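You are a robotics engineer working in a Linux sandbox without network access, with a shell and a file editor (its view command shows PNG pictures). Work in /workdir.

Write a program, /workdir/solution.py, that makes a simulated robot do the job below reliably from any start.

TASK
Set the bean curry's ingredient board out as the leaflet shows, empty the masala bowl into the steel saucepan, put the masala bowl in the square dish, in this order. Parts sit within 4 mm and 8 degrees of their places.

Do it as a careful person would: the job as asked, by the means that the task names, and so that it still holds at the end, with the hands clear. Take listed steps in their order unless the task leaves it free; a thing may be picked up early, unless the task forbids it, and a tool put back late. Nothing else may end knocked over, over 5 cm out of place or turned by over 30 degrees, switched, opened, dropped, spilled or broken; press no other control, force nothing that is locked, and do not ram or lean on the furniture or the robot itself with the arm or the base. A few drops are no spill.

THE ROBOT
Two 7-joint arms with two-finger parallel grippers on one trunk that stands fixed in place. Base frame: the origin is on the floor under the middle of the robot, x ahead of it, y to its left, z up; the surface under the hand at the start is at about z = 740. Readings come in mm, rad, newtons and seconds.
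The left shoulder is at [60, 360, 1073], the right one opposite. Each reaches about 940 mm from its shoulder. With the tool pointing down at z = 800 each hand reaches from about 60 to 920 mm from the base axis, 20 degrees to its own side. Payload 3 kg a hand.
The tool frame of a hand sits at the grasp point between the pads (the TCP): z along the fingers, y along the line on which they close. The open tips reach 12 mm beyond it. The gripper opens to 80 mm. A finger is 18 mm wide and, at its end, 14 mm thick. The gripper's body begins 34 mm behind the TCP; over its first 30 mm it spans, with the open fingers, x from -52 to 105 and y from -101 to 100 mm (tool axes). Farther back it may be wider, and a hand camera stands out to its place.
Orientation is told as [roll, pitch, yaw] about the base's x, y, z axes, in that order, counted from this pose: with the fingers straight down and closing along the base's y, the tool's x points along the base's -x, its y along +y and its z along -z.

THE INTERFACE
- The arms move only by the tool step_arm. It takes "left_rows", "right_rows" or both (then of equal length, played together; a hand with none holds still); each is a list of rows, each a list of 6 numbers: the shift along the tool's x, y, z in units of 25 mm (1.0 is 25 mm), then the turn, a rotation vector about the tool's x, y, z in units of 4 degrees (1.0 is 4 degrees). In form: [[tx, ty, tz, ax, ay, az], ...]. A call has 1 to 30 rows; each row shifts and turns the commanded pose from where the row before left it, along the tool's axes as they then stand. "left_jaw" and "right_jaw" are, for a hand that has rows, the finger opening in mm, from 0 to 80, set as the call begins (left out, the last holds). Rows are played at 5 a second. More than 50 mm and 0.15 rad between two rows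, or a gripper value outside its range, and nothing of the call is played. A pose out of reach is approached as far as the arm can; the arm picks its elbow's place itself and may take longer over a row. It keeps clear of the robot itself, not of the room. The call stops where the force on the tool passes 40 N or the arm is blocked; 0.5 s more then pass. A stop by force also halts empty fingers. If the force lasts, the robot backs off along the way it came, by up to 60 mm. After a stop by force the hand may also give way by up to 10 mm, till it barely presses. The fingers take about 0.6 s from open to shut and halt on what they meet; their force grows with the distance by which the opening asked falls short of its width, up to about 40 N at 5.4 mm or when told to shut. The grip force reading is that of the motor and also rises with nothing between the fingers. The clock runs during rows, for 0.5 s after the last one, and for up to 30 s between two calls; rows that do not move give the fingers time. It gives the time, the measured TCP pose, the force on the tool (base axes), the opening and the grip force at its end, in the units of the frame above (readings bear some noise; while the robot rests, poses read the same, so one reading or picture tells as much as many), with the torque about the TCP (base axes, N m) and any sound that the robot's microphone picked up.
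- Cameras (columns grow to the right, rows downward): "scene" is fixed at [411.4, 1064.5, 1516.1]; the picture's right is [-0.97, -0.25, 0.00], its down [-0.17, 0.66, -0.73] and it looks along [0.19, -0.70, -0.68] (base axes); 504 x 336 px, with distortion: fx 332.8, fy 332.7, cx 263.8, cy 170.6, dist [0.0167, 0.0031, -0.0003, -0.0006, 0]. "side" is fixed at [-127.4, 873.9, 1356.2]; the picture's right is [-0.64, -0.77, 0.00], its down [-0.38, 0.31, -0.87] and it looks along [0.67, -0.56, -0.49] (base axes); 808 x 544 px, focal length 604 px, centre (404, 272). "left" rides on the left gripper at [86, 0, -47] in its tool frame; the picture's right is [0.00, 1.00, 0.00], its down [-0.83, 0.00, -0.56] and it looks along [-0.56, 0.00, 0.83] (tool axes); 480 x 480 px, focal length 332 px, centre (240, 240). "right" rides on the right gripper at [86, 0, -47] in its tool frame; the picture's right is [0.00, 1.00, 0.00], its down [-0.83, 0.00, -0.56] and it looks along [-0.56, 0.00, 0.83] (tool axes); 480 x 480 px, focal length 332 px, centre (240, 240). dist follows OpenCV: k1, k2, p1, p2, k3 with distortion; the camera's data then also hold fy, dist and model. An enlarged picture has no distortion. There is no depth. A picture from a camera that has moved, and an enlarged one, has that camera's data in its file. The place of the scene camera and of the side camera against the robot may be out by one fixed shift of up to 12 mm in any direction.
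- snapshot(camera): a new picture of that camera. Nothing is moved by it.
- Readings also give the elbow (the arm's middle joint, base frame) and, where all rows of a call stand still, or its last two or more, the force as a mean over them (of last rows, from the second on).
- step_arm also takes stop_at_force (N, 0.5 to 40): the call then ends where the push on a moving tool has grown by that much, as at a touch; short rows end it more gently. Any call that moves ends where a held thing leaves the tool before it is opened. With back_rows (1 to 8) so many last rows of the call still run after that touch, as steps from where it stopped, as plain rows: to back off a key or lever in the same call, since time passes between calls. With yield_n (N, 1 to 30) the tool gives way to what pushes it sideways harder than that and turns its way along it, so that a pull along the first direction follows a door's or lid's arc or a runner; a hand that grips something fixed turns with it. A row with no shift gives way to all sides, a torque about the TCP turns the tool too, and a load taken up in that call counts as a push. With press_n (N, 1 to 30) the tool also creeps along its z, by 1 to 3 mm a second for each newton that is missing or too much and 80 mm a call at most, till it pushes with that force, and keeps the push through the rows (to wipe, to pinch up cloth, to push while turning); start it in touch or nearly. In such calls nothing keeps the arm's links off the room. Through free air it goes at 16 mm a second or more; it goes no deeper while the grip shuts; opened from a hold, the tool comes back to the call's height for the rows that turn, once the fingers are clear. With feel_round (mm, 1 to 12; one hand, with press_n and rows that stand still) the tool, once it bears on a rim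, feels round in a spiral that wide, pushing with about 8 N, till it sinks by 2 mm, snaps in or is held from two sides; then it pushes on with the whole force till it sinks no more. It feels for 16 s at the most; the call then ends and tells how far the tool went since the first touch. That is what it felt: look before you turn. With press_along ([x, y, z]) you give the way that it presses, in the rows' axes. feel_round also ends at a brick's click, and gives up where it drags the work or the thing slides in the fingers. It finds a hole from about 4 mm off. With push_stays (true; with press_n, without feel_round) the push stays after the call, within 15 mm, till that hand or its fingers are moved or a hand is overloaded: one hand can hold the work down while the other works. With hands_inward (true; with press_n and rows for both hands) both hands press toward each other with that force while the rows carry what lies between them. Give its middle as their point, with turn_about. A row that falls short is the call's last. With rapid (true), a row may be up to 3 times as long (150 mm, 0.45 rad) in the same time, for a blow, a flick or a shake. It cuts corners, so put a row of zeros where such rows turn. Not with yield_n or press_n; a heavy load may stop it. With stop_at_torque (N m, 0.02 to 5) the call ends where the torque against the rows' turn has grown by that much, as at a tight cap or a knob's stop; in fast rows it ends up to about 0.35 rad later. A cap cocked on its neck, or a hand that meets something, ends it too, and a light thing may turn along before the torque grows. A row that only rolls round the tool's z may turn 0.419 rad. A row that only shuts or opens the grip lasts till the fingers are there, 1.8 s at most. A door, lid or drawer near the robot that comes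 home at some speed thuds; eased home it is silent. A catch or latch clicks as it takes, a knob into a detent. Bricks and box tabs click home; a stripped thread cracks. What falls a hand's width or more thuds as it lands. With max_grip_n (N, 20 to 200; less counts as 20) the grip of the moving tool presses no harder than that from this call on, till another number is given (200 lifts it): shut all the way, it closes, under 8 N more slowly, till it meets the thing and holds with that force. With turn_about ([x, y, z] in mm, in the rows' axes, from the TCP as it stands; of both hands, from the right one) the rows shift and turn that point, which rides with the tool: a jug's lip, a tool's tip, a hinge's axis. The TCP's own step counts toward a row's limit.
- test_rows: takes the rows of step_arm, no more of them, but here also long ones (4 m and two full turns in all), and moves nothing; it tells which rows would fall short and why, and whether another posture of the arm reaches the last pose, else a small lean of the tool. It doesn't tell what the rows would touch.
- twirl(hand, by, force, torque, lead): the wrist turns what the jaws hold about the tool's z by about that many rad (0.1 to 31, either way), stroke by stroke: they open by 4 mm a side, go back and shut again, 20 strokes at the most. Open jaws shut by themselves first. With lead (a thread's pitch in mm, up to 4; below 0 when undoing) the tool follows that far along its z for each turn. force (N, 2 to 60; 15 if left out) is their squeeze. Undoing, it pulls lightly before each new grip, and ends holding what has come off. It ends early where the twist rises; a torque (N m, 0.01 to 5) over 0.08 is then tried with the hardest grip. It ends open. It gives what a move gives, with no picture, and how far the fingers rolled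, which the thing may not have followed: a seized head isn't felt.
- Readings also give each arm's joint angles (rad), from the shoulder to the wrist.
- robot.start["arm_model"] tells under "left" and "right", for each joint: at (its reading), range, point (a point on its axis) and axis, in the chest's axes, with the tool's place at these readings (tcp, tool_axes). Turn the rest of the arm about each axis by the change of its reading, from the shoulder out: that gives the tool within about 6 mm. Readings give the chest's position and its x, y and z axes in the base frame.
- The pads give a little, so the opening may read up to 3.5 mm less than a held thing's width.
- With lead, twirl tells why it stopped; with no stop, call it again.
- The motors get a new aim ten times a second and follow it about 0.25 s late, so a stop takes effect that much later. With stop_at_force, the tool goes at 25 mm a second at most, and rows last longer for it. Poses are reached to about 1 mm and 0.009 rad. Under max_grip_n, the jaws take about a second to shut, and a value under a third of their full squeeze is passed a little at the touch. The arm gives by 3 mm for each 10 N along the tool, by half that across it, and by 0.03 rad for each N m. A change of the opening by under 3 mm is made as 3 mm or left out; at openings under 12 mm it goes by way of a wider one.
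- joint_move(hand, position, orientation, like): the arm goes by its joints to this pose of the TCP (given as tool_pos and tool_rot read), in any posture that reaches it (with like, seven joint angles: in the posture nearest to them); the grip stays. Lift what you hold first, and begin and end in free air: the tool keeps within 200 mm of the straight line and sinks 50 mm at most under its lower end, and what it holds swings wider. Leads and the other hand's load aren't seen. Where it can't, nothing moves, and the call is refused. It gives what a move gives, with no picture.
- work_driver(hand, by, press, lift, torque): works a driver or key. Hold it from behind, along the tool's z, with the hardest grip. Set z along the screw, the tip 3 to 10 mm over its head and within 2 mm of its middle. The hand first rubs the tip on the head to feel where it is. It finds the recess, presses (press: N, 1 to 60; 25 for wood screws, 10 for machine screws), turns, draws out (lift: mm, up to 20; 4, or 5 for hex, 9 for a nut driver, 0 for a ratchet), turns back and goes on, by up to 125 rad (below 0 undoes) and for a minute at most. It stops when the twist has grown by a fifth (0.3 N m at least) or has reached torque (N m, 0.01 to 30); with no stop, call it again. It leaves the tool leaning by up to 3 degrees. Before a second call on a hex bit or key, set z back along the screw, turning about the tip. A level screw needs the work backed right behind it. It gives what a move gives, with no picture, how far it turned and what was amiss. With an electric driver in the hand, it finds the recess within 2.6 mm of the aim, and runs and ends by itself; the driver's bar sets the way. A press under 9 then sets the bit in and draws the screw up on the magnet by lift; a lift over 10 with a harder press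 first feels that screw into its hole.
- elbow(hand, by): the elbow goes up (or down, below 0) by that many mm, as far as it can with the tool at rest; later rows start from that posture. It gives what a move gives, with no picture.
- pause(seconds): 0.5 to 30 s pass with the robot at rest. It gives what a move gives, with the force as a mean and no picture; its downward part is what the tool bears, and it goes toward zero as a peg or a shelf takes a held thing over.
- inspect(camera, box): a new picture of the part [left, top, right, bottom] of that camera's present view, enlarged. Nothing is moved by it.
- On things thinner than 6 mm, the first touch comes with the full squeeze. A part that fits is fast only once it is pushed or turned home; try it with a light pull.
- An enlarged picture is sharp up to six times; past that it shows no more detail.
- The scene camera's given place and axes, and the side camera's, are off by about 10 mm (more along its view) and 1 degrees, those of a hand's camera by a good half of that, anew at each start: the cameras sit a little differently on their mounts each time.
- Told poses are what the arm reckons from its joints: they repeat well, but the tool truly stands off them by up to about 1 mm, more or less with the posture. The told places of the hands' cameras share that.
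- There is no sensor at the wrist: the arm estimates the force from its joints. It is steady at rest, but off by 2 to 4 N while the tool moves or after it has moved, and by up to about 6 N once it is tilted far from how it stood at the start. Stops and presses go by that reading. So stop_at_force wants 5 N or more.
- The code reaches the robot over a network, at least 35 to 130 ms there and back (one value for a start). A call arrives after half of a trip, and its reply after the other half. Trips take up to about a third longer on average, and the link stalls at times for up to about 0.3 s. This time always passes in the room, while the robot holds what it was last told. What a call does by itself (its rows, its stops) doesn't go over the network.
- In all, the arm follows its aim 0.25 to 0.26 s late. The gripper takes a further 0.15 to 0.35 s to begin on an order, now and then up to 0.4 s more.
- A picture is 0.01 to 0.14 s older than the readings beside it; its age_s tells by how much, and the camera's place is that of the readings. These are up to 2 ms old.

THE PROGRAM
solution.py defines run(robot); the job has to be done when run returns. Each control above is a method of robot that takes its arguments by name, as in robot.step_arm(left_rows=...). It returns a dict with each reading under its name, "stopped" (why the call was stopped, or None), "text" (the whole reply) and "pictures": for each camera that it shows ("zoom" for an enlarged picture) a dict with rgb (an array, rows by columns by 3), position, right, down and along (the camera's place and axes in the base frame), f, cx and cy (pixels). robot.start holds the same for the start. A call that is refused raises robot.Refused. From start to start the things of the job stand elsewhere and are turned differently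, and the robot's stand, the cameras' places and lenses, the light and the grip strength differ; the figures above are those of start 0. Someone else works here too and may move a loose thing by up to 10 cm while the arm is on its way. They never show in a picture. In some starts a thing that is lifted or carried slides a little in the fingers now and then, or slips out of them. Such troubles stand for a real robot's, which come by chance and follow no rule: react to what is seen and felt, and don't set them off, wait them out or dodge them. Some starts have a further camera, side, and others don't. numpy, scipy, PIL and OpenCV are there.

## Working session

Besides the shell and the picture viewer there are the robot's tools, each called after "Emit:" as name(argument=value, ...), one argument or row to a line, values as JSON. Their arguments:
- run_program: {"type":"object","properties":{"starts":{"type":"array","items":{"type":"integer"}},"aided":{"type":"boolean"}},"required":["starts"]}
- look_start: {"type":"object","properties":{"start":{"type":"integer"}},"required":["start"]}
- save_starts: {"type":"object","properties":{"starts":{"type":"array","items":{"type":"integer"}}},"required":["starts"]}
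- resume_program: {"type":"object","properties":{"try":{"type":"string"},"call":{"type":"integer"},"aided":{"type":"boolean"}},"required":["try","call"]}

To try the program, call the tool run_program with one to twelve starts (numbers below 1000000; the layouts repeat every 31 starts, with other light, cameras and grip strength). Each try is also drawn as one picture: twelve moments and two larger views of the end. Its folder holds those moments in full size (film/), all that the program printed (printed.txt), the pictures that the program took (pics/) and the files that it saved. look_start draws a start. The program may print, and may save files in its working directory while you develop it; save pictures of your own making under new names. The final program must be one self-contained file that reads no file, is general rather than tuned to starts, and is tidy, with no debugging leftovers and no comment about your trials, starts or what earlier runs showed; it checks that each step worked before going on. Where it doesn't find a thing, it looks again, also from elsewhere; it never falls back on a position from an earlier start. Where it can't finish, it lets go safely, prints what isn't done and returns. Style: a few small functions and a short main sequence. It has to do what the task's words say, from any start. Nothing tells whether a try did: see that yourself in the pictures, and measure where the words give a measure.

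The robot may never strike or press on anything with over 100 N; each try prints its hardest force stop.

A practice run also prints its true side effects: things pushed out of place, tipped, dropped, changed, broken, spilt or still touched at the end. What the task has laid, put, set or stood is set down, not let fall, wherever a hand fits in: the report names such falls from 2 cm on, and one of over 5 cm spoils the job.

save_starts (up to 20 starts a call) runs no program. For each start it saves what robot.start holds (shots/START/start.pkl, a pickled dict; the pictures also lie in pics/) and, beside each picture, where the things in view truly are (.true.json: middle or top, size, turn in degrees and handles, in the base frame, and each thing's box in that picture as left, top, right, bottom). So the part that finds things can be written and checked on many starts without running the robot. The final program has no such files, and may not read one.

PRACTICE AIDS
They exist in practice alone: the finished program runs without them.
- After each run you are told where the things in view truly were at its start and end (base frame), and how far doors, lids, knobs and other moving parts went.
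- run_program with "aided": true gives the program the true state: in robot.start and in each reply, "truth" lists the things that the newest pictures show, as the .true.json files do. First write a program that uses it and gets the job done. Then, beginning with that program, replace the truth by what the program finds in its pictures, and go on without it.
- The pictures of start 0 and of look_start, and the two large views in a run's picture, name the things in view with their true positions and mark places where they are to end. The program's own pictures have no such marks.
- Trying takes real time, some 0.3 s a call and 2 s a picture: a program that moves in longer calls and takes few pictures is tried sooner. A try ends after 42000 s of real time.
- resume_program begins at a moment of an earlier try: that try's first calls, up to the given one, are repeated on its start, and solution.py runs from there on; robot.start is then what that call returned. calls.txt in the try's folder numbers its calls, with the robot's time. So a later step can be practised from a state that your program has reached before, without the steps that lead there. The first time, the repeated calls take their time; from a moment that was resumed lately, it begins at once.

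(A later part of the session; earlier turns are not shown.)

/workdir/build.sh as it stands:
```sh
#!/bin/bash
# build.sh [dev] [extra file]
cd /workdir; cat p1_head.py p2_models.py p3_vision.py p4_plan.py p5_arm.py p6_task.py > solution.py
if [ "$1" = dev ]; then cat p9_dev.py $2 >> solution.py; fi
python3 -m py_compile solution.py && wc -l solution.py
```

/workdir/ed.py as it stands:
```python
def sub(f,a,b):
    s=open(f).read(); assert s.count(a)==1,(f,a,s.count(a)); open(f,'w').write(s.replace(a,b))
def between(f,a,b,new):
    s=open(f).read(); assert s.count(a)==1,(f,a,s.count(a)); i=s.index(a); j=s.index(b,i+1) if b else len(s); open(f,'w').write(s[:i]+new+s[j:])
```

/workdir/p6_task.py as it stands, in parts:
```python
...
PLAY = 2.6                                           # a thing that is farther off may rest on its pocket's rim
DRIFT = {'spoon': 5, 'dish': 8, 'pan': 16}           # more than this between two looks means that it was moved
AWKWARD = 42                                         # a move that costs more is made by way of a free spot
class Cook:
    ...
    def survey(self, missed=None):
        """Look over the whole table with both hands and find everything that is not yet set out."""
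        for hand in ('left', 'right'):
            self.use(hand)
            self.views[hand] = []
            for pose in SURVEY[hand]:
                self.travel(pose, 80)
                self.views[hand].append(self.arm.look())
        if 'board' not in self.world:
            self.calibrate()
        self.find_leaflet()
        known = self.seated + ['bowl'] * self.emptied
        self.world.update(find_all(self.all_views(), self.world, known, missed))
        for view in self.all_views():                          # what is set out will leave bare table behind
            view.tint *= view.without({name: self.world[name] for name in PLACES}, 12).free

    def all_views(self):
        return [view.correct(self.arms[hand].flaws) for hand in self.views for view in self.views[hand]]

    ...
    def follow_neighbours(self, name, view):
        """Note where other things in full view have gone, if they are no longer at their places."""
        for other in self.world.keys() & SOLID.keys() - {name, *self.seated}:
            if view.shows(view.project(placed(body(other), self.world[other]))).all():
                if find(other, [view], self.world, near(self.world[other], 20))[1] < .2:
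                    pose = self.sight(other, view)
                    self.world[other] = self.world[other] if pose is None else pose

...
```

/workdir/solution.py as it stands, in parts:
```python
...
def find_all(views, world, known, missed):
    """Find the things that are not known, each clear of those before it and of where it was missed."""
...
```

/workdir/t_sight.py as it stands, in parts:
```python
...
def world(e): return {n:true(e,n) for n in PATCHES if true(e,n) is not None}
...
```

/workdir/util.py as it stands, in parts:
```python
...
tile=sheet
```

```bash
cd /workdir && python3 - <<'E'
from ed import *
sub('p6_task.py', "DRIFT = {'spoon': 5, 'dish': 8, 'pan': 16}           # more than this between two looks means that it was moved",
 "DRIFT = {'spoon': 5, 'dish': 8, 'bowl': 9, 'pan': 16}    # more than this between two looks: it was moved")
sub('p6_task.py', """        known = self.seated + ['bowl'] * self.emptied
        self.world.update(find_all(self.all_views(), self.world, known, missed))
""", """        self.world.update(find_all(self.all_views(), self.world, self.known(), missed))
""")
sub('p6_task.py', """    def all_views(self):
""", """    def known(self):
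        """The things that are no longer sought by their colours."""
        return self.seated + ['bowl'] * self.emptied

    def all_views(self):
""")
sub('p6_task.py', "SOLID.keys() - {name, *self.seated}:", "SOLID.keys() - {name, *self.known()}:")
E
./build.sh && grep -c "dev hooks" solution.py; awk 'length>120' solution.py | wc -l; python3 -m pyflakes solution.py 2>&1 | head
```

```text
1365 solution.py
0
0
python3.13: No module named pyflakes  File "<stdin>", line 9
    """, """    def known(self):
         ^^^^^^^^^^^^^^^^^^^^^^^
SyntaxError: invalid syntax. Perhaps you forgot a comma?
```

```bash
cd /workdir && python3 - <<'E'
from ed import *
sub('p6_task.py', "DRIFT = {'spoon': 5, 'dish': 8, 'pan': 16}           # more than this between two looks means that it was moved",
 "DRIFT = {'spoon': 5, 'dish': 8, 'bowl': 9, 'pan': 16}    # more than this between two looks: it was moved")
sub('p6_task.py', '''        known = self.seated + ['bowl'] * self.emptied
        self.world.update(find_all(self.all_views(), self.world, known, missed))
''', '''        self.world.update(find_all(self.all_views(), self.world, self.known(), missed))
''')
sub('p6_task.py', '''    def all_views(self):
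''', '''    def known(self):
        """The things that are no longer sought by their colours."""
        return self.seated + ['bowl'] * self.emptied

    def all_views(self):
''')
sub('p6_task.py', "SOLID.keys() - {name, *self.seated}:", "SOLID.keys() - {name, *self.known()}:")
E
./build.sh && grep -c "dev hooks" solution.py; awk 'length>120' solution.py | wc -l; grep -n "known" solution.py
```

```text
1368 solution.py
0
0
432:def find_all(views, world, known, missed):
433:    """Find the things that are not known, each clear of those before it and of where it was missed."""
434:    table, found = table_top(views), {name: world[name] for name in ('leaflet', *known)}
441:        if name not in known:
938:    """What is known of the table, and the steps of the job."""
1003:        self.world.update(find_all(self.all_views(), self.world, self.known(), missed))
1007:    def known(self):
1108:        for other in self.world.keys() & SOLID.keys() - {name, *self.known()}:
```

Emit:
run_program(
  starts=[186,187,188,189,190,191,192,193,194,195,196,197],
)

```text
start 186: the program ran to its end; ended at 640 s after 414 calls; force stops 0; side effects: none; picture: runs/031_start186/film.png
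truly, at the start (base frame, mm): ingredient board middle [568.0, 249.0, 749.0], turned -94.0 degrees; curry spoon middle [417.0, 578.0, 747.0], turned 94.0 degrees; oil cruet middle [758.0, 377.0, 797.0], turned -7.0 degrees; pepper grinder middle [775.0, 276.0, 795.0], turned -3.0 degrees; salt cellar middle [790.0, 546.0, 776.0], turned -102.0 degrees; tomato jug middle [797.0, 142.0, 778.0], turned -179.0 degrees; chickpea pot middle [508.0, 506.0, 765.0], turned -135.0 degrees; butter bean pot middle [542.0, 609.0, 765.0], turned -118.0 degrees; baked bean pot middle [648.0, 618.0, 765.0], turned -63.0 degrees; chilli dish middle [757.0, 471.0, 755.0], turned 178.0 degrees; masala bowl middle [654.0, -31.0, 757.0], turned 20.0 degrees; steel saucepan middle [733.0, -226.0, 795.0], turned -19.0 degrees; saucer top [477.0, -164.0, 744.0], turned -99.0 degrees; cork mat middle [680.0, -178.0, 744.0], turned -98.0 degrees; square dish middle [477.0, -164.0, 746.0], turned -99.0 degrees
truly, at the end (base frame, mm): ingredient board middle [568.0, 249.0, 749.0], turned -94.0 degrees; curry spoon middle [481.0, 254.0, 758.0], turned -94.0 degrees; oil cruet middle [661.0, 372.0, 808.0], turned 0.0 degrees; pepper grinder middle [655.0, 290.0, 806.0], turned -7.0 degrees; salt cellar middle [650.0, 213.0, 787.0], turned -66.0 degrees; tomato jug middle [642.0, 114.0, 789.0], turned -95.0 degrees; chickpea pot middle [573.0, 378.0, 776.0], turned -179.0 degrees; butter bean pot middle [567.0, 293.0, 776.0], turned -82.0 degrees; baked bean pot middle [560.0, 207.0, 776.0], turned -137.0 degrees; chilli dish middle [555.0, 120.0, 766.0], turned -136.0 degrees; masala bowl middle [480.0, -165.0, 761.0], turned -160.0 degrees; steel saucepan middle [733.0, -226.0, 795.0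], turned -19.0 degrees; saucer top [477.0, -164.0, 744.0], turned -99.0 degrees
Done.

start 187: the program ran to its end; ended at 624 s after 404 calls; force stops 0; side effects: none; picture: runs/031_start187/film.png
truly, at the start (base frame, mm): ingredient board middle [570.0, -6.0, 749.0], turned 92.0 degrees; curry spoon middle [648.0, 262.0, 747.0], turned 21.0 degrees; oil cruet middle [781.0, 25.0, 797.0], turned 99.0 degrees; pepper grinder middle [812.0, 245.0, 795.0], turned -72.0 degrees; salt cellar middle [592.0, 449.0, 776.0], turned 98.0 degrees; tomato jug middle [800.0, -134.0, 778.0], turned -63.0 degrees; chickpea pot middle [458.0, 531.0, 765.0], turned -177.0 degrees; butter bean pot middle [457.0, 307.0, 765.0], turned 180.0 degrees; baked bean pot middle [597.0, 381.0, 765.0], turned 179.0 degrees; chilli dish middle [487.0, 426.0, 755.0], turned -104.0 degrees; masala bowl middle [472.0, -249.0, 757.0], turned -80.0 degrees; steel saucepan middle [709.0, -357.0, 796.0], turned 164.0 degrees; saucer top [471.0, -376.0, 744.0], turned -96.0 degrees; cork mat middle [652.0, -308.0, 744.0], turned -91.0 degrees
truly, at the end (base frame, mm): ingredient board middle [570.0, -6.0, 749.0], turned 92.0 degrees; curry spoon middle [656.0, -1.0, 758.0], turned 92.0 degrees; oil cruet middle [491.0, -138.0, 808.0], turned 100.0 degrees; pepper grinder middle [489.0, -55.0, 806.0], turned -90.0 degrees; salt cellar middle [486.0, 22.0, 787.0], turned 40.0 degrees; tomato jug middle [481.0, 122.0, 789.0], turned 91.0 degrees; chickpea pot middle [580.0, -135.0, 776.0], turned -34.0 degrees; butter bean pot middle [577.0, -49.0, 776.0], turned 62.0 degrees; baked bean pot middle [572.0, 36.0, 776.0], turned -148.0 degrees; chilli dish middle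 [570.0, 124.0, 766.0], turned 58.0 degrees; masala bowl middle [470.0, -377.0, 761.0], turned -140.0 degrees; steel saucepan middle [709.0, -357.0, 796.0], turned 164.0 degrees; saucer top [471.0, -376.0, 744.0], turned -96.0 degrees; square dish middle [471.0, -376.0, 746.0], turned -96.0 degrees
Done.

start 188: the program ran to its end; ended at 664 s after 431 calls; force stops 0; side effects: none; picture: runs/031_start188/film.png
truly, at the start (base frame, mm): ingredient board middle [594.0, 163.0, 749.0], turned -91.0 degrees; curry spoon middle [536.0, 397.0, 747.0], turned -5.0 degrees; oil cruet middle [694.0, 462.0, 797.0], turned 6.0 degrees; pepper grinder middle [494.0, 653.0, 795.0], turned 23.0 degrees; salt cellar middle [490.0, 474.0, 776.0], turned 59.0 degrees; tomato jug middle [788.0, 280.0, 778.0], turned -135.0 degrees; chickpea pot middle [672.0, 556.0, 765.0], turned -120.0 degrees; butter bean pot middle [399.0, 254.0, 765.0], turned 100.0 degrees; baked bean pot middle [795.0, 452.0, 765.0], turned 86.0 degrees; chilli dish middle [555.0, 566.0, 755.0], turned -154.0 degrees; masala bowl middle [501.0, -93.0, 757.0], turned -86.0 degrees; steel saucepan middle [738.0, -172.0, 795.0], turned -19.0 degrees; saucer top [487.0, -261.0, 744.0], turned -68.0 degrees
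truly, at the end (base frame, mm): ingredient board middle [594.0, 164.0, 749.0], turned -91.0 degrees; curry spoon middle [508.0, 164.0, 758.0], turned -92.0 degrees; oil cruet middle [680.0, 291.0, 808.0], turned 15.0 degrees; pepper grinder middle [679.0, 208.0, 806.0], turned 32.0 degrees; salt cellar middle [677.0, 132.0, 787.0], turned 68.0 degrees; tomato jug middle [674.0, 33.0, 789.0], turned -92.0 degrees; chickpea pot middle [592.0, 292.0, 776.0], turned -71.0 degrees; butter bean pot middle [590.0, 207.0, 776.0], turned -111.0 degrees; baked bean pot middle [589.0, 121.0, 776.0], turned 45.0 degrees; chilli dish middle [587.0, 34.0, 766.0], turned -15.0 degrees; masala bowl middle [490.0, -260.0, 761.0], turned 88.0 degrees; steel saucepan middle [738.0, -172.0, 795.0], turned -19.0 degrees; saucer top [487.0, -261.0, 744.0], turned -68.0 degrees
Trouble: the right arm did not get there (stopped in row 4 (right hand): the held thing left the tool; the commanded pose is now the measured one)
Done.

start 189: the program ran to its end; ended at 462 s after 207 calls; force stops 0; side effects: none; picture: runs/031_start189/film.png
truly, at the start (base frame, mm): ingredient board middle [536.0, 10.0, 749.0], turned -90.0 degrees; curry spoon middle [519.0, 229.0, 747.0], turned 0.0 degrees; oil cruet middle [718.0, 131.0, 797.0], turned 172.0 degrees; pepper grinder middle [643.0, 486.0, 795.0], turned 51.0 degrees; salt cellar middle [706.0, 252.0, 776.0], turned 48.0 degrees; tomato jug middle [743.0, -43.0, 778.0], turned -97.0 degrees; chickpea pot middle [607.0, 408.0, 765.0], turned 170.0 degrees; butter bean pot middle [402.0, 350.0, 765.0], turned -113.0 degrees; baked bean pot middle [585.0, 320.0, 765.0], turned 82.0 degrees; chilli dish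 middle [421.0, 494.0, 755.0], turned -68.0 degrees; masala bowl middle [352.0, -86.0, 757.0], turned 0.0 degrees; steel saucepan middle [793.0, -273.0, 787.0], turned -99.0 degrees; saucer top [428.0, -314.0, 744.0], turned -167.0 degrees
truly, at the end (base frame, mm): ingredient board middle [536.0, 10.0, 749.0], turned -90.0 degrees; curry spoon middle [519.0, 229.0, 747.0], turned 0.0 degrees; oil cruet middle [620.0, 139.0, 808.0], turned 162.0 degrees; pepper grinder middle [621.0, 56.0, 806.0], turned 31.0 degrees; salt cellar middle [706.0, 252.0, 776.0], turned 48.0 degrees; tomato jug middle [774.0, 46.0, 777.0], turned -81.0 degrees; chickpea pot middle [607.0, 408.0, 765.0], turned 170.0 degrees; butter bean pot middle [402.0, 350.0, 765.0], turned -113.0 degrees; baked bean pot middle [585.0, 320.0, 765.0], turned 82.0 degrees; chilli dish middle [421.0, 494.0, 755.0], turned -68.0 degrees; masala bowl middle [352.0, -86.0, 757.0], turned 0.0 degrees; steel saucepan middle [793.0, -273.0, 787.0], turned -99.0 degrees; saucer top [428.0, -314.0, 744.0], turned -167.0 degrees; square dish middle [428.0, -314.0, 746.0], turned -167.0 degrees
Trouble: the hand does not hold the pepper
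Trouble: the left arm did not get there (stopped in row 4 (left hand): the held thing left the tool; the commanded pose is now the measured one)
Trouble: there is no way to bring the jug to the goal
Trouble: there is no way to bring the jug to the goal
Trouble: there is no way to bring the jug to the goal
Trouble: there is no way to bring the jug to the goal
Trouble: there is no way to bring the jug to the goal
Not done: set out the jug, set out the salt, set out the butter beans, set out the chickpeas, set out the chilli, set out the baked beans, set out the spoon, empty the masala bowl, put the bowl in the dish

start 190: the program ran to its end; ended at 581 s after 396 calls; force stops 0; side effects: none; picture: runs/031_start190/film.png
truly, at the start (base frame, mm): ingredient board middle [586.0, 110.0, 749.0], turned -90.0 degrees; curry spoon middle [553.0, 357.0, 747.0], turned -4.0 degrees; oil cruet middle [521.0, 499.0, 797.0], turned 118.0 degrees; pepper grinder middle [422.0, 229.0, 795.0], turned -34.0 degrees; salt cellar middle [724.0, 351.0, 776.0], turned 91.0 degrees; tomato jug middle [776.0, 81.0, 778.0], turned 7.0 degrees; chickpea pot middle [693.0, 564.0, 765.0], turned 85.0 degrees; butter bean pot middle [577.0, 604.0, 765.0], turned 40.0 degrees; baked bean pot middle [818.0, 485.0, 765.0], turned -48.0 degrees; chilli dish middle [442.0, 507.0, 755.0], turned -85.0 degrees; masala bowl middle [418.0, 111.0, 757.0], turned -176.0 degrees; steel saucepan middle [761.0, -285.0, 795.0], turned -33.0 degrees; saucer top [465.0, -246.0, 744.0], turned 31.0 degrees; square dish middle [465.0, -246.0, 746.0], turned 31.0 degrees; cork mat middle [654.0, -249.0, 744.0], turned -80.0 degrees
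truly, at the end (base frame, mm): ingredient board middle [586.0, 110.0, 749.0], turned -90.0 degrees; curry spoon middle [500.0, 110.0, 758.0], turned -90.0 degrees; oil cruet middle [671.0, 240.0, 808.0], turned 58.0 degrees; pepper grinder middle [670.0, 158.0, 806.0], turned -34.0 degrees; salt cellar middle [671.0, 79.0, 787.0], turned 111.0 degrees; tomato jug middle [670.0, -20.0, 789.0], turned -90.0 degrees; chickpea pot middle [582.0, 239.0, 776.0], turned 124.0 degrees; butter bean pot middle [583.0, 153.0, 776.0], turned 40.0 degrees; baked bean pot middle [583.0, 66.0, 776.0], turned -67.0 degrees; chilli dish middle [582.0, -19.0, 766.0], turned -14.0 degrees; masala bowl middle [464.0, -246.0, 761.0], turned -36.0 degrees; steel saucepan middle [761.0, -285.0, 795.0], turned -33.0 degrees; saucer top [465.0, -246.0, 744.0], turned 31.0 degrees
Done.

start 191: the program ran to its end; ended at 710 s after 443 calls; force stops 0; side effects: none; picture: runs/031_start191/film.png
truly, at the start (base frame, mm): ingredient board middle [667.0, 63.0, 749.0], turned -89.0 degrees; curry spoon middle [565.0, 289.0, 747.0], turned 3.0 degrees; oil cruet middle [736.0, 531.0, 797.0], turned -10.0 degrees; pepper grinder middle [878.0, 203.0, 795.0], turned 172.0 degrees; salt cellar middle [631.0, 372.0, 776.0], turned 117.0 degrees; tomato jug middle [853.0, 52.0, 778.0], turned 103.0 degrees; chickpea pot middle [748.0, 303.0, 765.0], turned -68.0 degrees; butter bean pot middle [539.0, 374.0, 765.0], turned -61.0 degrees; baked bean pot middle [869.0, 439.0, 765.0], turned -140.0 degrees; chilli dish middle [621.0, 490.0, 755.0], turned 151.0 degrees; masala bowl middle [508.0, -213.0, 757.0], turned -45.0 degrees; steel saucepan middle [778.0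, -366.0, 795.0], turned -83.0 degrees; saucer top [549.0, -363.0, 744.0], turned -92.0 degrees
truly, at the end (base frame, mm): ingredient board middle [667.0, 63.0, 749.0], turned -89.0 degrees; curry spoon middle [581.0, 59.0, 758.0], turned -90.0 degrees; oil cruet middle [749.0, 194.0, 808.0], turned -29.0 degrees; pepper grinder middle [750.0, 111.0, 806.0], turned -158.0 degrees; salt cellar middle [753.0, 34.0, 787.0], turned 25.0 degrees; tomato jug middle [754.0, -65.0, 789.0], turned -88.0 degrees; chickpea pot middle [661.0, 193.0, 776.0], turned -27.0 degrees; butter bean pot middle [664.0, 106.0, 776.0], turned -80.0 degrees; baked bean pot middle [664.0, 20.0, 776.0], turned -139.0 degrees; chilli dish middle [666.0, -66.0, 766.0], turned -158.0 degrees; masala bowl middle [548.0, -361.0, 761.0], turned -54.0 degrees; steel saucepan middle [778.0, -366.0, 795.0], turned -83.0 degrees; saucer top [549.0, -363.0, 744.0], turned -92.0 degrees; square dish middle [549.0, -363.0, 746.0], turned -92.0 degrees
Trouble: no longer see the jug at the same place
Done.

start 192: the program ran to its end; ended at 655 s after 415 calls; force stops 0; side effects: none; picture: runs/031_start192/film.png
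truly, at the start (base frame, mm): ingredient board middle [594.0, 151.0, 749.0], turned -90.0 degrees; curry spoon middle [534.0, 405.0, 747.0], turned -3.0 degrees; oil cruet middle [802.0, 53.0, 797.0], turned -63.0 degrees; pepper grinder middle [530.0, 588.0, 795.0], turned 99.0 degrees; salt cellar middle [803.0, 592.0, 776.0], turned 177.0 degrees; tomato jug middle [816.0, 294.0, 778.0], turned 61.0 degrees; chickpea pot middle [566.0, 671.0, 765.0], turned 138.0 degrees; butter bean pot middle [509.0, 509.0, 765.0], turned -79.0 degrees; baked bean pot middle [769.0, 410.0, 765.0], turned 48.0 degrees; chilli dish middle [665.0, 507.0, 755.0], turned -89.0 degrees; masala bowl middle [516.0, -92.0, 757.0], turned 152.0 degrees; steel saucepan middle [736.0, -250.0, 790.0], turned -8.0 degrees; saucer top [483.0, -224.0, 744.0], turned -116.0 degrees; cork mat middle [659.0, -146.0, 744.0], turned -84.0 degrees; square dish middle [483.0, -224.0, 746.0], turned -116.0 degrees
truly, at the end (base frame, mm): ingredient board middle [594.0, 151.0, 749.0], turned -90.0 degrees; curry spoon middle [509.0, 150.0, 758.0], turned -90.0 degrees; oil cruet middle [678.0, 280.0, 808.0], turned 26.0 degrees; pepper grinder middle [677.0, 198.0, 806.0], turned 109.0 degrees; salt cellar middle [679.0, 120.0, 787.0], turned -173.0 degrees; tomato jug middle [680.0, 21.0, 789.0], turned -87.0 degrees; chickpea pot middle [591.0, 280.0, 776.0], turned 8.0 degrees; butter bean pot middle [591.0, 194.0, 776.0], turned -120.0 degrees; baked bean pot middle [591.0, 107.0, 776.0], turned 158.0 degrees; chilli dish middle [591.0, 22.0, 766.0], turned -119.0 degrees; masala bowl middle [483.0, -225.0, 761.0], turned 32.0 degrees; steel saucepan middle [736.0, -250.0, 790.0], turned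 -8.0 degrees; saucer top [483.0, -224.0, 744.0], turned -116.0 degrees
Trouble: no longer see the jug at the same place
Done.

start 193: the program ran to its end; ended at 636 s after 406 calls; force stops 0; side effects: none; picture: runs/031_start193/film.png
truly, at the start (base frame, mm): ingredient board middle [544.0, -11.0, 749.0], turned -92.0 degrees; curry spoon middle [420.0, 350.0, 747.0], turned 108.0 degrees; oil cruet middle [565.0, 218.0, 797.0], turned -28.0 degrees; pepper grinder middle [716.0, 253.0, 795.0], turned -119.0 degrees; salt cellar middle [785.0, 27.0, 776.0], turned -158.0 degrees; tomato jug middle [737.0, -159.0, 778.0], turned 94.0 degrees; chickpea pot middle [801.0, 278.0, 765.0], turned 180.0 degrees; butter bean pot middle [567.0, 459.0, 765.0], turned 60.0 degrees; baked bean pot middle [705.0, 371.0, 765.0], turned 86.0 degrees; chilli dish middle [609.0, 348.0, 755.0], turned -40.0 degrees; masala bowl middle [467.0, -284.0, 757.0], turned 8.0 degrees; steel saucepan middle [760.0, -415.0, 795.0], turned -121.0 degrees; saucer top [466.0, -459.0, 744.0], turned -75.0 degrees
truly, at the end (base frame, mm): ingredient board middle [544.0, -11.0, 749.0], turned -92.0 degrees; curry spoon middle [458.0, -8.0, 758.0], turned -92.0 degrees; oil cruet middle [633.0, 115.0, 808.0], turned 0.0 degrees; pepper grinder middle [630.0, 33.0, 806.0], turned -151.0 degrees; salt cellar middle [628.0, -46.0, 787.0], turned -140.0 degrees; tomato jug middle [623.0, -144.0, 789.0], turned -92.0 degrees; chickpea pot middle [546.0, 118.0, 776.0], turned 147.0 degrees; butter bean pot middle [541.0, 33.0, 776.0], turned -171.0 degrees; baked bean pot middle [539.0, -53.0, 776.0], turned -118.0 degrees; chilli dish middle [535.0, -139.0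, 766.0], turned -33.0 degrees; masala bowl middle [467.0, -458.0, 761.0], turned 18.0 degrees; steel saucepan middle [760.0, -415.0, 795.0], turned -121.0 degrees; saucer top [466.0, -459.0, 744.0], turned -75.0 degrees; square dish middle [466.0, -459.0, 746.0], turned -75.0 degrees
Done.

start 194: the program ran to its end; ended at 723 s after 438 calls; force stops 0; side effects: none; picture: runs/031_start194/film.png
truly, at the start (base frame, mm): ingredient board middle [676.0, -61.0, 749.0], turned -89.0 degrees; curry spoon middle [688.0, 170.0, 747.0], turned -3.0 degrees; oil cruet middle [857.0, 412.0, 797.0], turned -77.0 degrees; pepper grinder middle [888.0, 194.0, 795.0], turned -134.0 degrees; salt cellar middle [866.0, 19.0, 776.0], turned -168.0 degrees; tomato jug middle [898.0, -89.0, 778.0], turned -160.0 degrees; chickpea pot middle [688.0, 462.0, 765.0], turned -36.0 degrees; butter bean pot middle [542.0, 257.0, 765.0], turned -9.0 degrees; baked bean pot middle [836.0, 302.0, 765.0], turned -4.0 degrees; chilli dish middle [681.0, 328.0, 755.0], turned -15.0 degrees; masala bowl middle [553.0, -346.0, 757.0], turned -113.0 degrees; steel saucepan middle [864.0, -492.0, 788.0], turned -74.0 degrees; saucer top [565.0, -466.0, 744.0], turned -96.0 degrees; square dish middle [565.0, -466.0, 746.0], turned -96.0 degrees
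truly, at the end (base frame, mm): ingredient board middle [676.0, -61.0, 749.0], turned -89.0 degrees; curry spoon middle [591.0, -63.0, 758.0], turned -88.0 degrees; oil cruet middle [757.0, 71.0, 808.0], turned -165.0 degrees; pepper grinder middle [758.0, -11.0, 806.0], turned -133.0 degrees; salt cellar middle [760.0, -90.0, 787.0], turned 143.0 degrees; tomato jug middle [763.0, -187.0, 789.0], turned -88.0 degrees; chickpea pot middle [669.0, 68.0, 776.0], turned -135.0 degrees; butter bean pot middle [671.0, -18.0, 776.0], turned -27.0 degrees; baked bean pot middle [673.0, -104.0, 776.0], turned 17.0 degrees; chilli dish middle [675.0, -189.0, 766.0], turned -24.0 degrees; masala bowl middle [565.0, -468.0, 761.0], turned -134.0 degrees; steel saucepan middle [864.0, -492.0, 788.0], turned -74.0 degrees; saucer top [565.0, -466.0, 744.0], turned -96.0 degrees; square dish middle [565.0, -466.0, 746.0], turned -96.0 degrees
Done.

start 195: the program ran to its end; ended at 596 s after 398 calls; force stops 0; side effects: none; picture: runs/031_start195/film.png
truly, at the start (base frame, mm): ingredient board middle [625.0, 117.0, 749.0], turned -89.0 degrees; curry spoon middle [591.0, 353.0, 747.0], turned 2.0 degrees; oil cruet middle [876.0, 202.0, 797.0], turned 171.0 degrees; pepper grinder middle [485.0, 617.0, 795.0], turned -178.0 degrees; salt cellar middle [655.0, 502.0, 776.0], turned 51.0 degrees; tomato jug middle [850.0, 94.0, 778.0], turned -50.0 degrees; chickpea pot middle [808.0, 293.0, 765.0], turned 149.0 degrees; butter bean pot middle [810.0, 406.0, 765.0], turned 80.0 degrees; baked bean pot middle [597.0, 591.0, 765.0], turned -170.0 degrees; chilli dish middle [506.0, 452.0, 755.0], turned -45.0 degrees; masala bowl middle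 [554.0, -132.0, 757.0], turned -160.0 degrees; steel saucepan middle [848.0, -326.0, 788.0], turned -65.0 degrees; saucer top [520.0, -258.0, 744.0], turned -85.0 degrees
truly, at the end (base frame, mm): ingredient board middle [625.0, 117.0, 749.0], turned -89.0 degrees; curry spoon middle [538.0, 113.0, 758.0], turned -89.0 degrees; oil cruet middle [706.0, 247.0, 808.0], turned 73.0 degrees; pepper grinder middle [708.0, 164.0, 806.0], turned 163.0 degrees; salt cellar middle [710.0, 87.0, 787.0], turned 33.0 degrees; tomato jug middle [713.0, -12.0, 789.0], turned -88.0 degrees; chickpea pot middle [618.0, 245.0, 776.0], turned 121.0 degrees; butter bean pot middle [621.0, 160.0, 776.0], turned 91.0 degrees; baked bean pot middle [621.0, 73.0, 776.0], turned -58.0 degrees; chilli dish middle [623.0, -13.0, 766.0], turned 137.0 degrees; masala bowl middle [523.0, -259.0, 761.0], turned 178.0 degrees; steel saucepan middle [848.0, -326.0, 788.0], turned -65.0 degrees; saucer top [520.0, -258.0, 744.0], turned -85.0 degrees
Done.

start 196: the program ran to its end; ended at 1200 s after 802 calls; force stops 0; side effects: none; picture: runs/031_start196/film.png
truly, at the start (base frame, mm): ingredient board middle [651.0, 149.0, 749.0], turned -89.0 degrees; curry spoon middle [632.0, 383.0, 747.0], turned -3.0 degrees; oil cruet middle [824.0, 313.0, 797.0], turned 2.0 degrees; pepper grinder middle [570.0, 455.0, 795.0], turned -94.0 degrees; salt cellar middle [525.0, 634.0, 776.0], turned -12.0 degrees; tomato jug middle [844.0, 116.0, 778.0], turned -104.0 degrees; chickpea pot middle [630.0, 550.0, 765.0], turned -90.0 degrees; butter bean pot middle [706.0, 502.0, 765.0], turned -93.0 degrees; baked bean pot middle [823.0, 489.0, 765.0], turned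 100.0 degrees; chilli dish middle [517.0, 556.0, 755.0], turned -57.0 degrees; masala bowl middle [550.0, -103.0, 757.0], turned 28.0 degrees; steel saucepan middle [827.0, -180.0, 795.0], turned -12.0 degrees; saucer top [528.0, -237.0, 744.0], turned -106.0 degrees
truly, at the end (base frame, mm): ingredient board middle [651.0, 149.0, 749.0], turned -89.0 degrees; curry spoon middle [565.0, 145.0, 758.0], turned -89.0 degrees; oil cruet middle [732.0, 279.0, 808.0], turned -46.0 degrees; pepper grinder middle [734.0, 199.0, 806.0], turned -92.0 degrees; salt cellar middle [736.0, 120.0, 787.0], turned -11.0 degrees; tomato jug middle [738.0, 21.0, 789.0], turned -88.0 degrees; chickpea pot middle [643.0, 278.0, 776.0], turned -69.0 degrees; butter bean pot middle [647.0, 193.0, 776.0], turned -82.0 degrees; baked bean pot middle [648.0, 106.0, 776.0], turned 141.0 degrees; chilli dish middle [649.0, 19.0, 766.0], turned 104.0 degrees; masala bowl middle [537.0, -69.0, 766.0], turned 23.0 degrees; steel saucepan middle [827.0, -180.0, 795.0], turned -12.0 degrees; saucer top [528.0, -237.0, 744.0], turned -106.0 degrees
Trouble: the hand does not hold the jug
Trouble: the right arm did not get there (stopped in row 4 (right hand): the held thing left the tool; the commanded pose is now the measured one)
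Trouble: no longer see the bowl at the same place
Trouble: no longer see the bowl at the same place
Trouble: could not find the bowl
Trouble: no longer see the bowl at the same place
Trouble: could not find the bowl
Not done: empty the masala bowl, put the bowl in the dish

start 197: the program ran to its end; ended at 638 s after 405 calls; force stops 0; side effects: none; picture: runs/031_start197/film.png
truly, at the start (base frame, mm): ingredient board middle [599.0, 19.0, 749.0], turned -92.0 degrees; curry spoon middle [626.0, 238.0, 747.0], turned 0.0 degrees; oil cruet middle [800.0, 250.0, 797.0], turned 111.0 degrees; pepper grinder middle [690.0, 512.0, 795.0], turned -146.0 degrees; salt cellar middle [817.0, 395.0, 776.0], turned -149.0 degrees; tomato jug middle [826.0, -80.0, 778.0], turned 11.0 degrees; chickpea pot middle [617.0, 409.0, 765.0], turned 165.0 degrees; butter bean pot middle [509.0, 355.0, 765.0], turned -49.0 degrees; baked bean pot middle [555.0, 535.0, 765.0], turned 148.0 degrees; chilli dish middle [634.0, 318.0, 755.0], turned -121.0 degrees; masala bowl middle [492.0, -252.0, 757.0], turned -154.0 degrees; steel saucepan middle [787.0, -347.0, 792.0], turned -89.0 degrees; saucer top [523.0, -368.0, 744.0], turned -97.0 degrees; cork mat middle [686.0, -297.0, 744.0], turned -91.0 degrees
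truly, at the end (base frame, mm): ingredient board middle [599.0, 19.0, 749.0], turned -92.0 degrees; curry spoon middle [514.0, 22.0, 758.0], turned -92.0 degrees; oil cruet middle [688.0, 144.0, 808.0], turned 100.0 degrees; pepper grinder middle [685.0, 61.0, 806.0], turned -139.0 degrees; salt cellar middle [681.0, -16.0, 787.0], turned -132.0 degrees; tomato jug middle [677.0, -116.0, 789.0], turned -92.0 degrees; chickpea pot middle [601.0, 148.0, 776.0], turned 173.0 degrees; butter bean pot middle [598.0, 63.0, 776.0], turned -101.0 degrees; baked bean pot middle [594.0, -24.0, 776.0], turned -95.0 degrees; chilli dish middle [590.0, -110.0, 766.0], turned -42.0 degrees; masala bowl middle [523.0, -369.0, 761.0], turned -173.0 degrees; steel saucepan middle [787.0, -347.0, 792.0], turned -89.0 degrees; saucer top [523.0, -368.0, 744.0], turned -97.0 degrees; square dish middle [523.0, -368.0, 746.0], turned -97.0 degrees
Done.
```

```bash
cd /workdir; ls runs/031_start189 runs/031_start189/film; ls runs/031_start189/pics | tail -30; cat runs/031_start189/printed.txt | head -30
```

```text
runs/031_start189:
calls.txt
film
film.png
pics
printed.txt
solution.py

runs/031_start189/film:
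00_0s.png
01_19s.png
02_43s.png
03_64s.png
04_84s.png
05_120s.png
06_148s.png
07_188s.png
08_224s.png
09_263s.png
10_384s.png
11_462s.png
155_left.json
155_left.png
159_left.json
159_left.png
164_left.json
164_left.png
173_left.json
173_left.png
177_left.json
177_left.png
186_left.json
186_left.png
190_left.json
190_left.png
191_zoom.json
191_zoom.png
196_left.json
196_left.png
209_left.json
209_left.png
214_left.json
214_left.png
220_left.json
220_left.png
226_left.json
226_left.png
232_left.json
232_left.png
238_left.json
238_left.png
Trouble: the hand does not hold the pepper
Trouble: the left arm did not get there (stopped in row 4 (left hand): the held thing left the tool; the commanded pose is now the measured one)
Trouble: there is no way to bring the jug to the goal
Trouble: there is no way to bring the jug to the goal
Trouble: there is no way to bring the jug to the goal
Trouble: there is no way to bring the jug to the goal
Trouble: there is no way to bring the jug to the goal
Not done: set out the jug, set out the salt, set out the butter beans, set out the chickpeas, set out the chilli, set out the baked beans, set out the spoon, empty the masala bowl, put the bowl in the dish
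```

View /workdir/runs/031_start189/film.png

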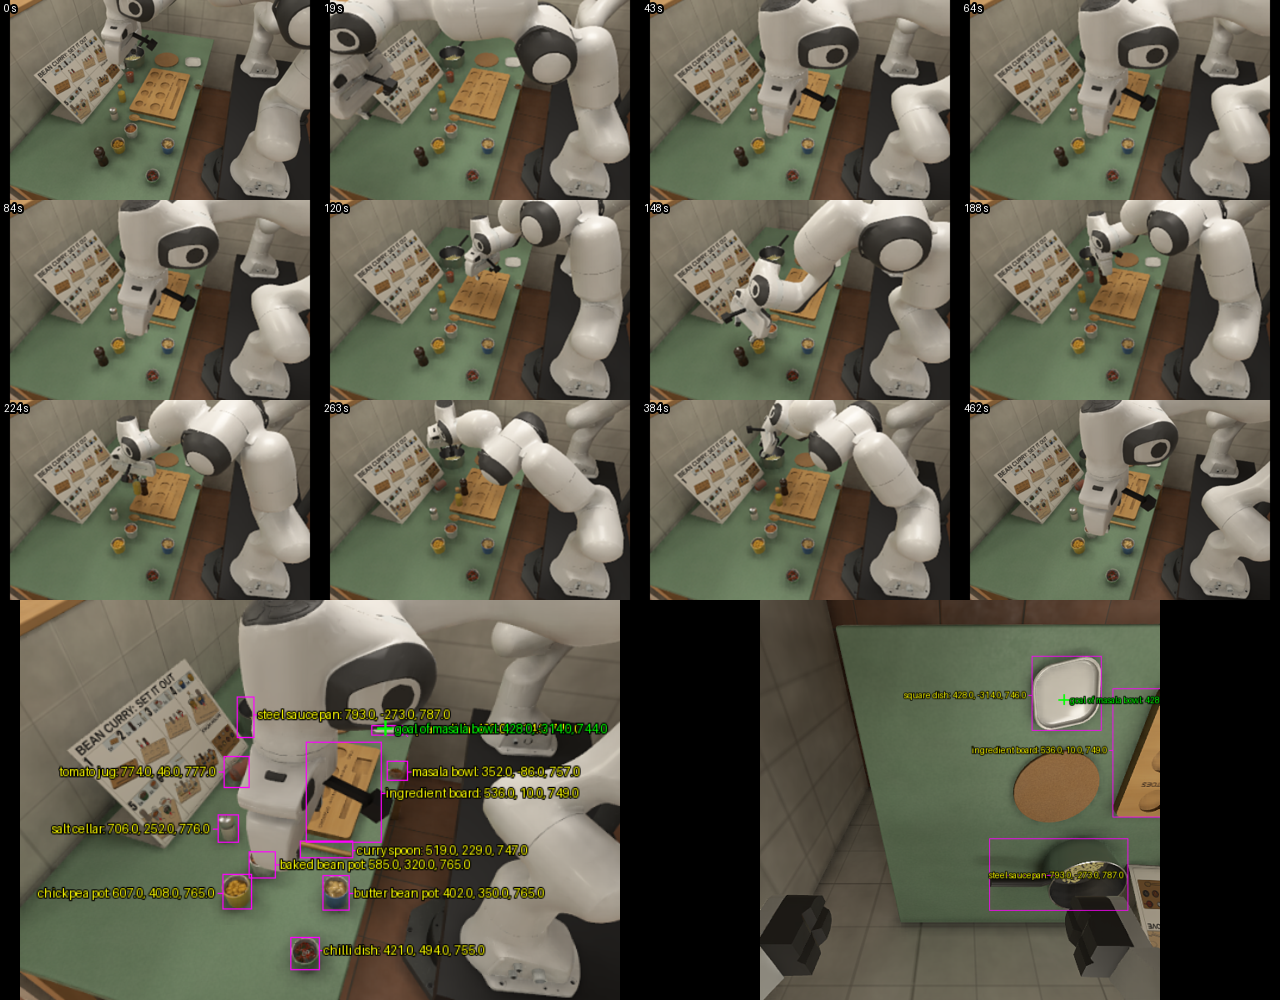

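View /workdir/runs/031_start196/film.png

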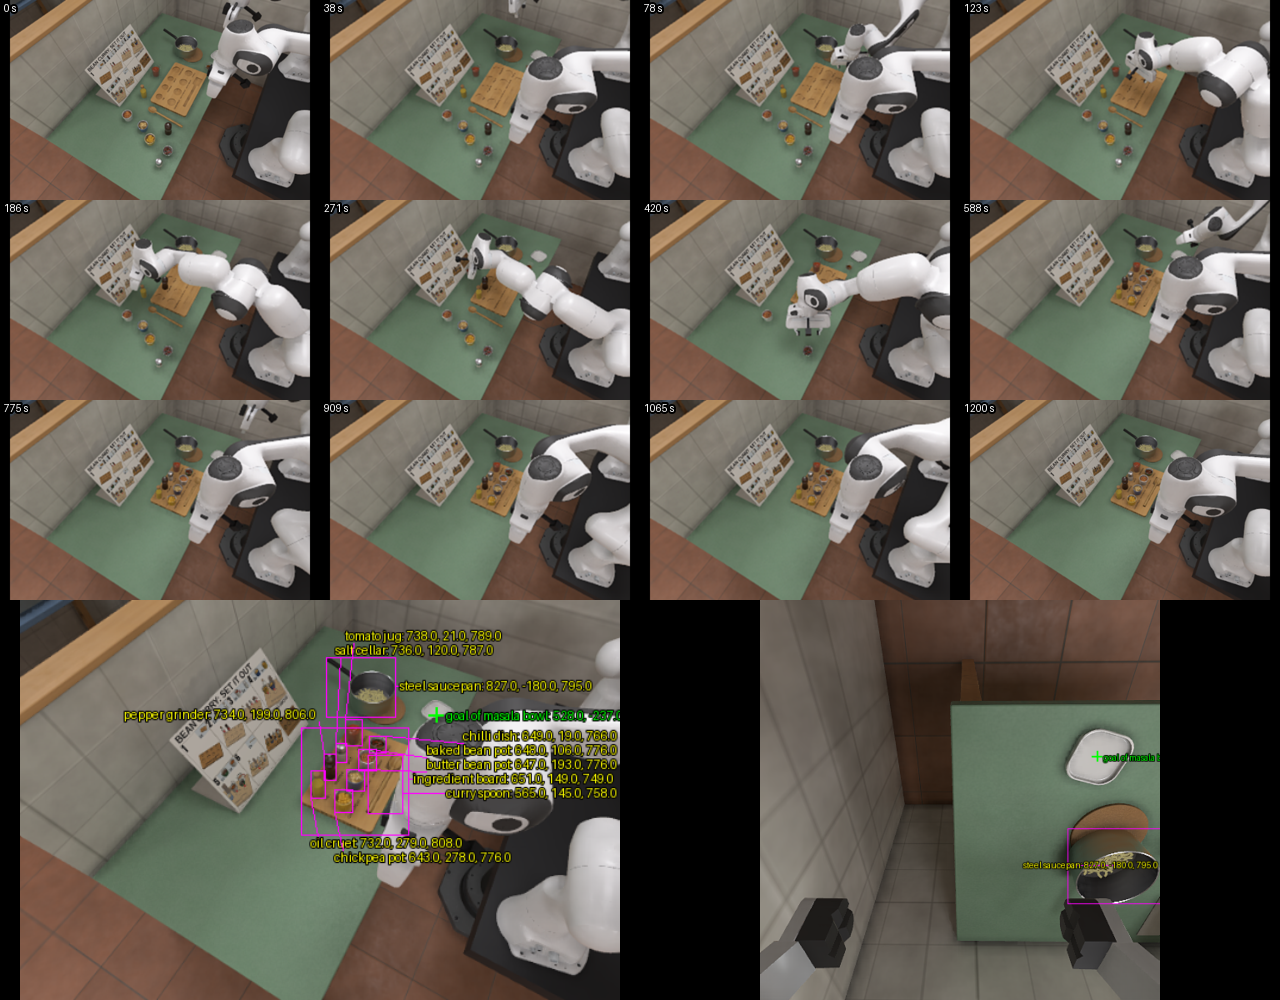

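```bash
cd /workdir && tail -62 runs/031_start189/calls.txt | head -30 | cut -c1-170; python3 - <<'E'
from dev import *
import cv2
ims=[cv2.imread(f'runs/031_start189/pics/{n}_left.png')[...,::-1] for n in ('173','177','186','190','196','238')]
tile(ims,3,'a')
E
ls runs/031_start196/pics | grep png | awk -F_ '$1>470' | head -30 | tr '\n' ' '
```

```text
146 224.8 s snapshot
147 225.0 s test_rows
148 226.4 s step_arm
149 227.5 s pause
150 227.6 s snapshot
151 228.5 s step_arm
152 230.6 s step_arm
153 232.4 s step_arm
154 233.8 s step_arm
155 234.0 s test_rows
156 236.2 s step_arm
157 237.3 s pause
158 237.4 s snapshot
159 237.8 s test_rows
160 240.8 s step_arm
161 241.9 s pause
162 242.0 s snapshot
163 242.3 s inspect
164 242.6 s test_rows
165 247.6 s step_arm
166 248.7 s pause
167 248.8 s snapshot
168 252.4 s step_arm
169 255.2 s step_arm
170 257.5 s step_arm
171 258.7 s step_arm
172 258.8 s test_rows
173 259.9 s step_arm
174 261.7 s step_arm
175 263.1 s step_arm
471_left.png 476_left.png 480_left.png 484_left.png 490_right.png 494_right.png 498_right.png 503_right.png 507_right.png 511_right.png 519_left.png 528_right.png 533_right.png 537_right.png 541_right.png 545_right.png 551_right.png 558_left.png 562_left.png 566_left.png 570_left.png 577_right.png 581_right.png 585_right.png 589_right.png 594_right.png 598_right.png 604_right.png 610_right.png 614_right.png 
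```

View /workdir/v/a.png

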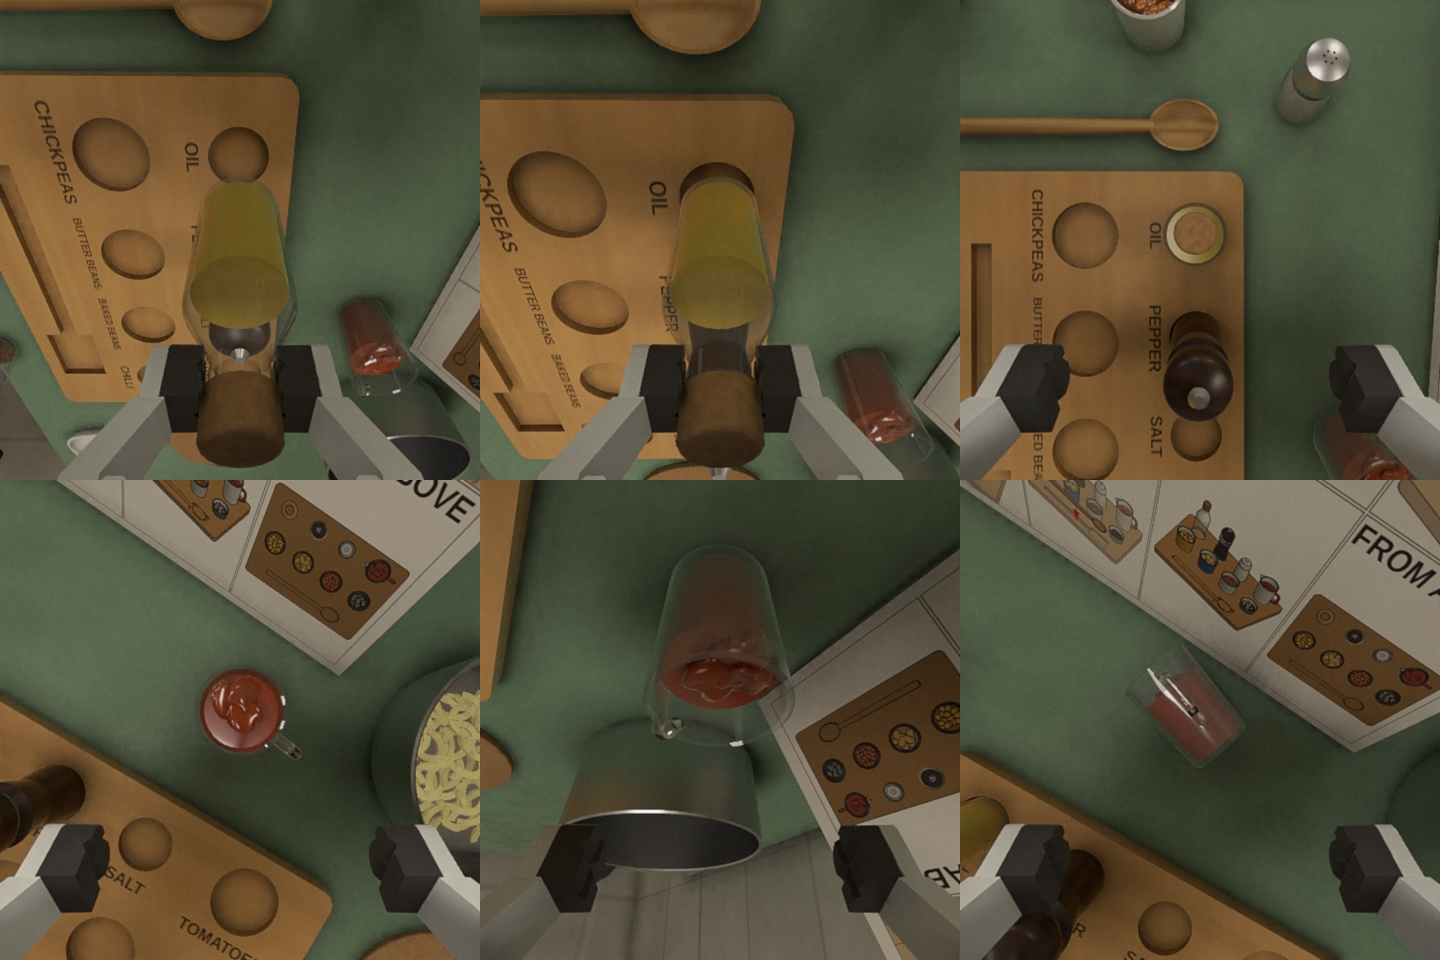

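```bash
cd /workdir && python3 - <<'E'
from dev import *
import cv2,glob,os
fs=sorted(glob.glob('runs/031_start196/pics/*_right.png'),key=lambda f:int(os.path.basename(f).split('_')[0]))
fs=[f for f in fs if int(os.path.basename(f).split('_')[0])>=440][:12]
print([os.path.basename(f) for f in fs])
tile([cv2.resize(cv2.imread(f)[...,::-1],(360,360)) for f in fs],4,'a')
E
```

```text
['447_right.png', '452_right.png', '456_right.png', '460_right.png', '465_right.png', '490_right.png', '494_right.png', '498_right.png', '503_right.png', '507_right.png', '511_right.png', '528_right.png']
```

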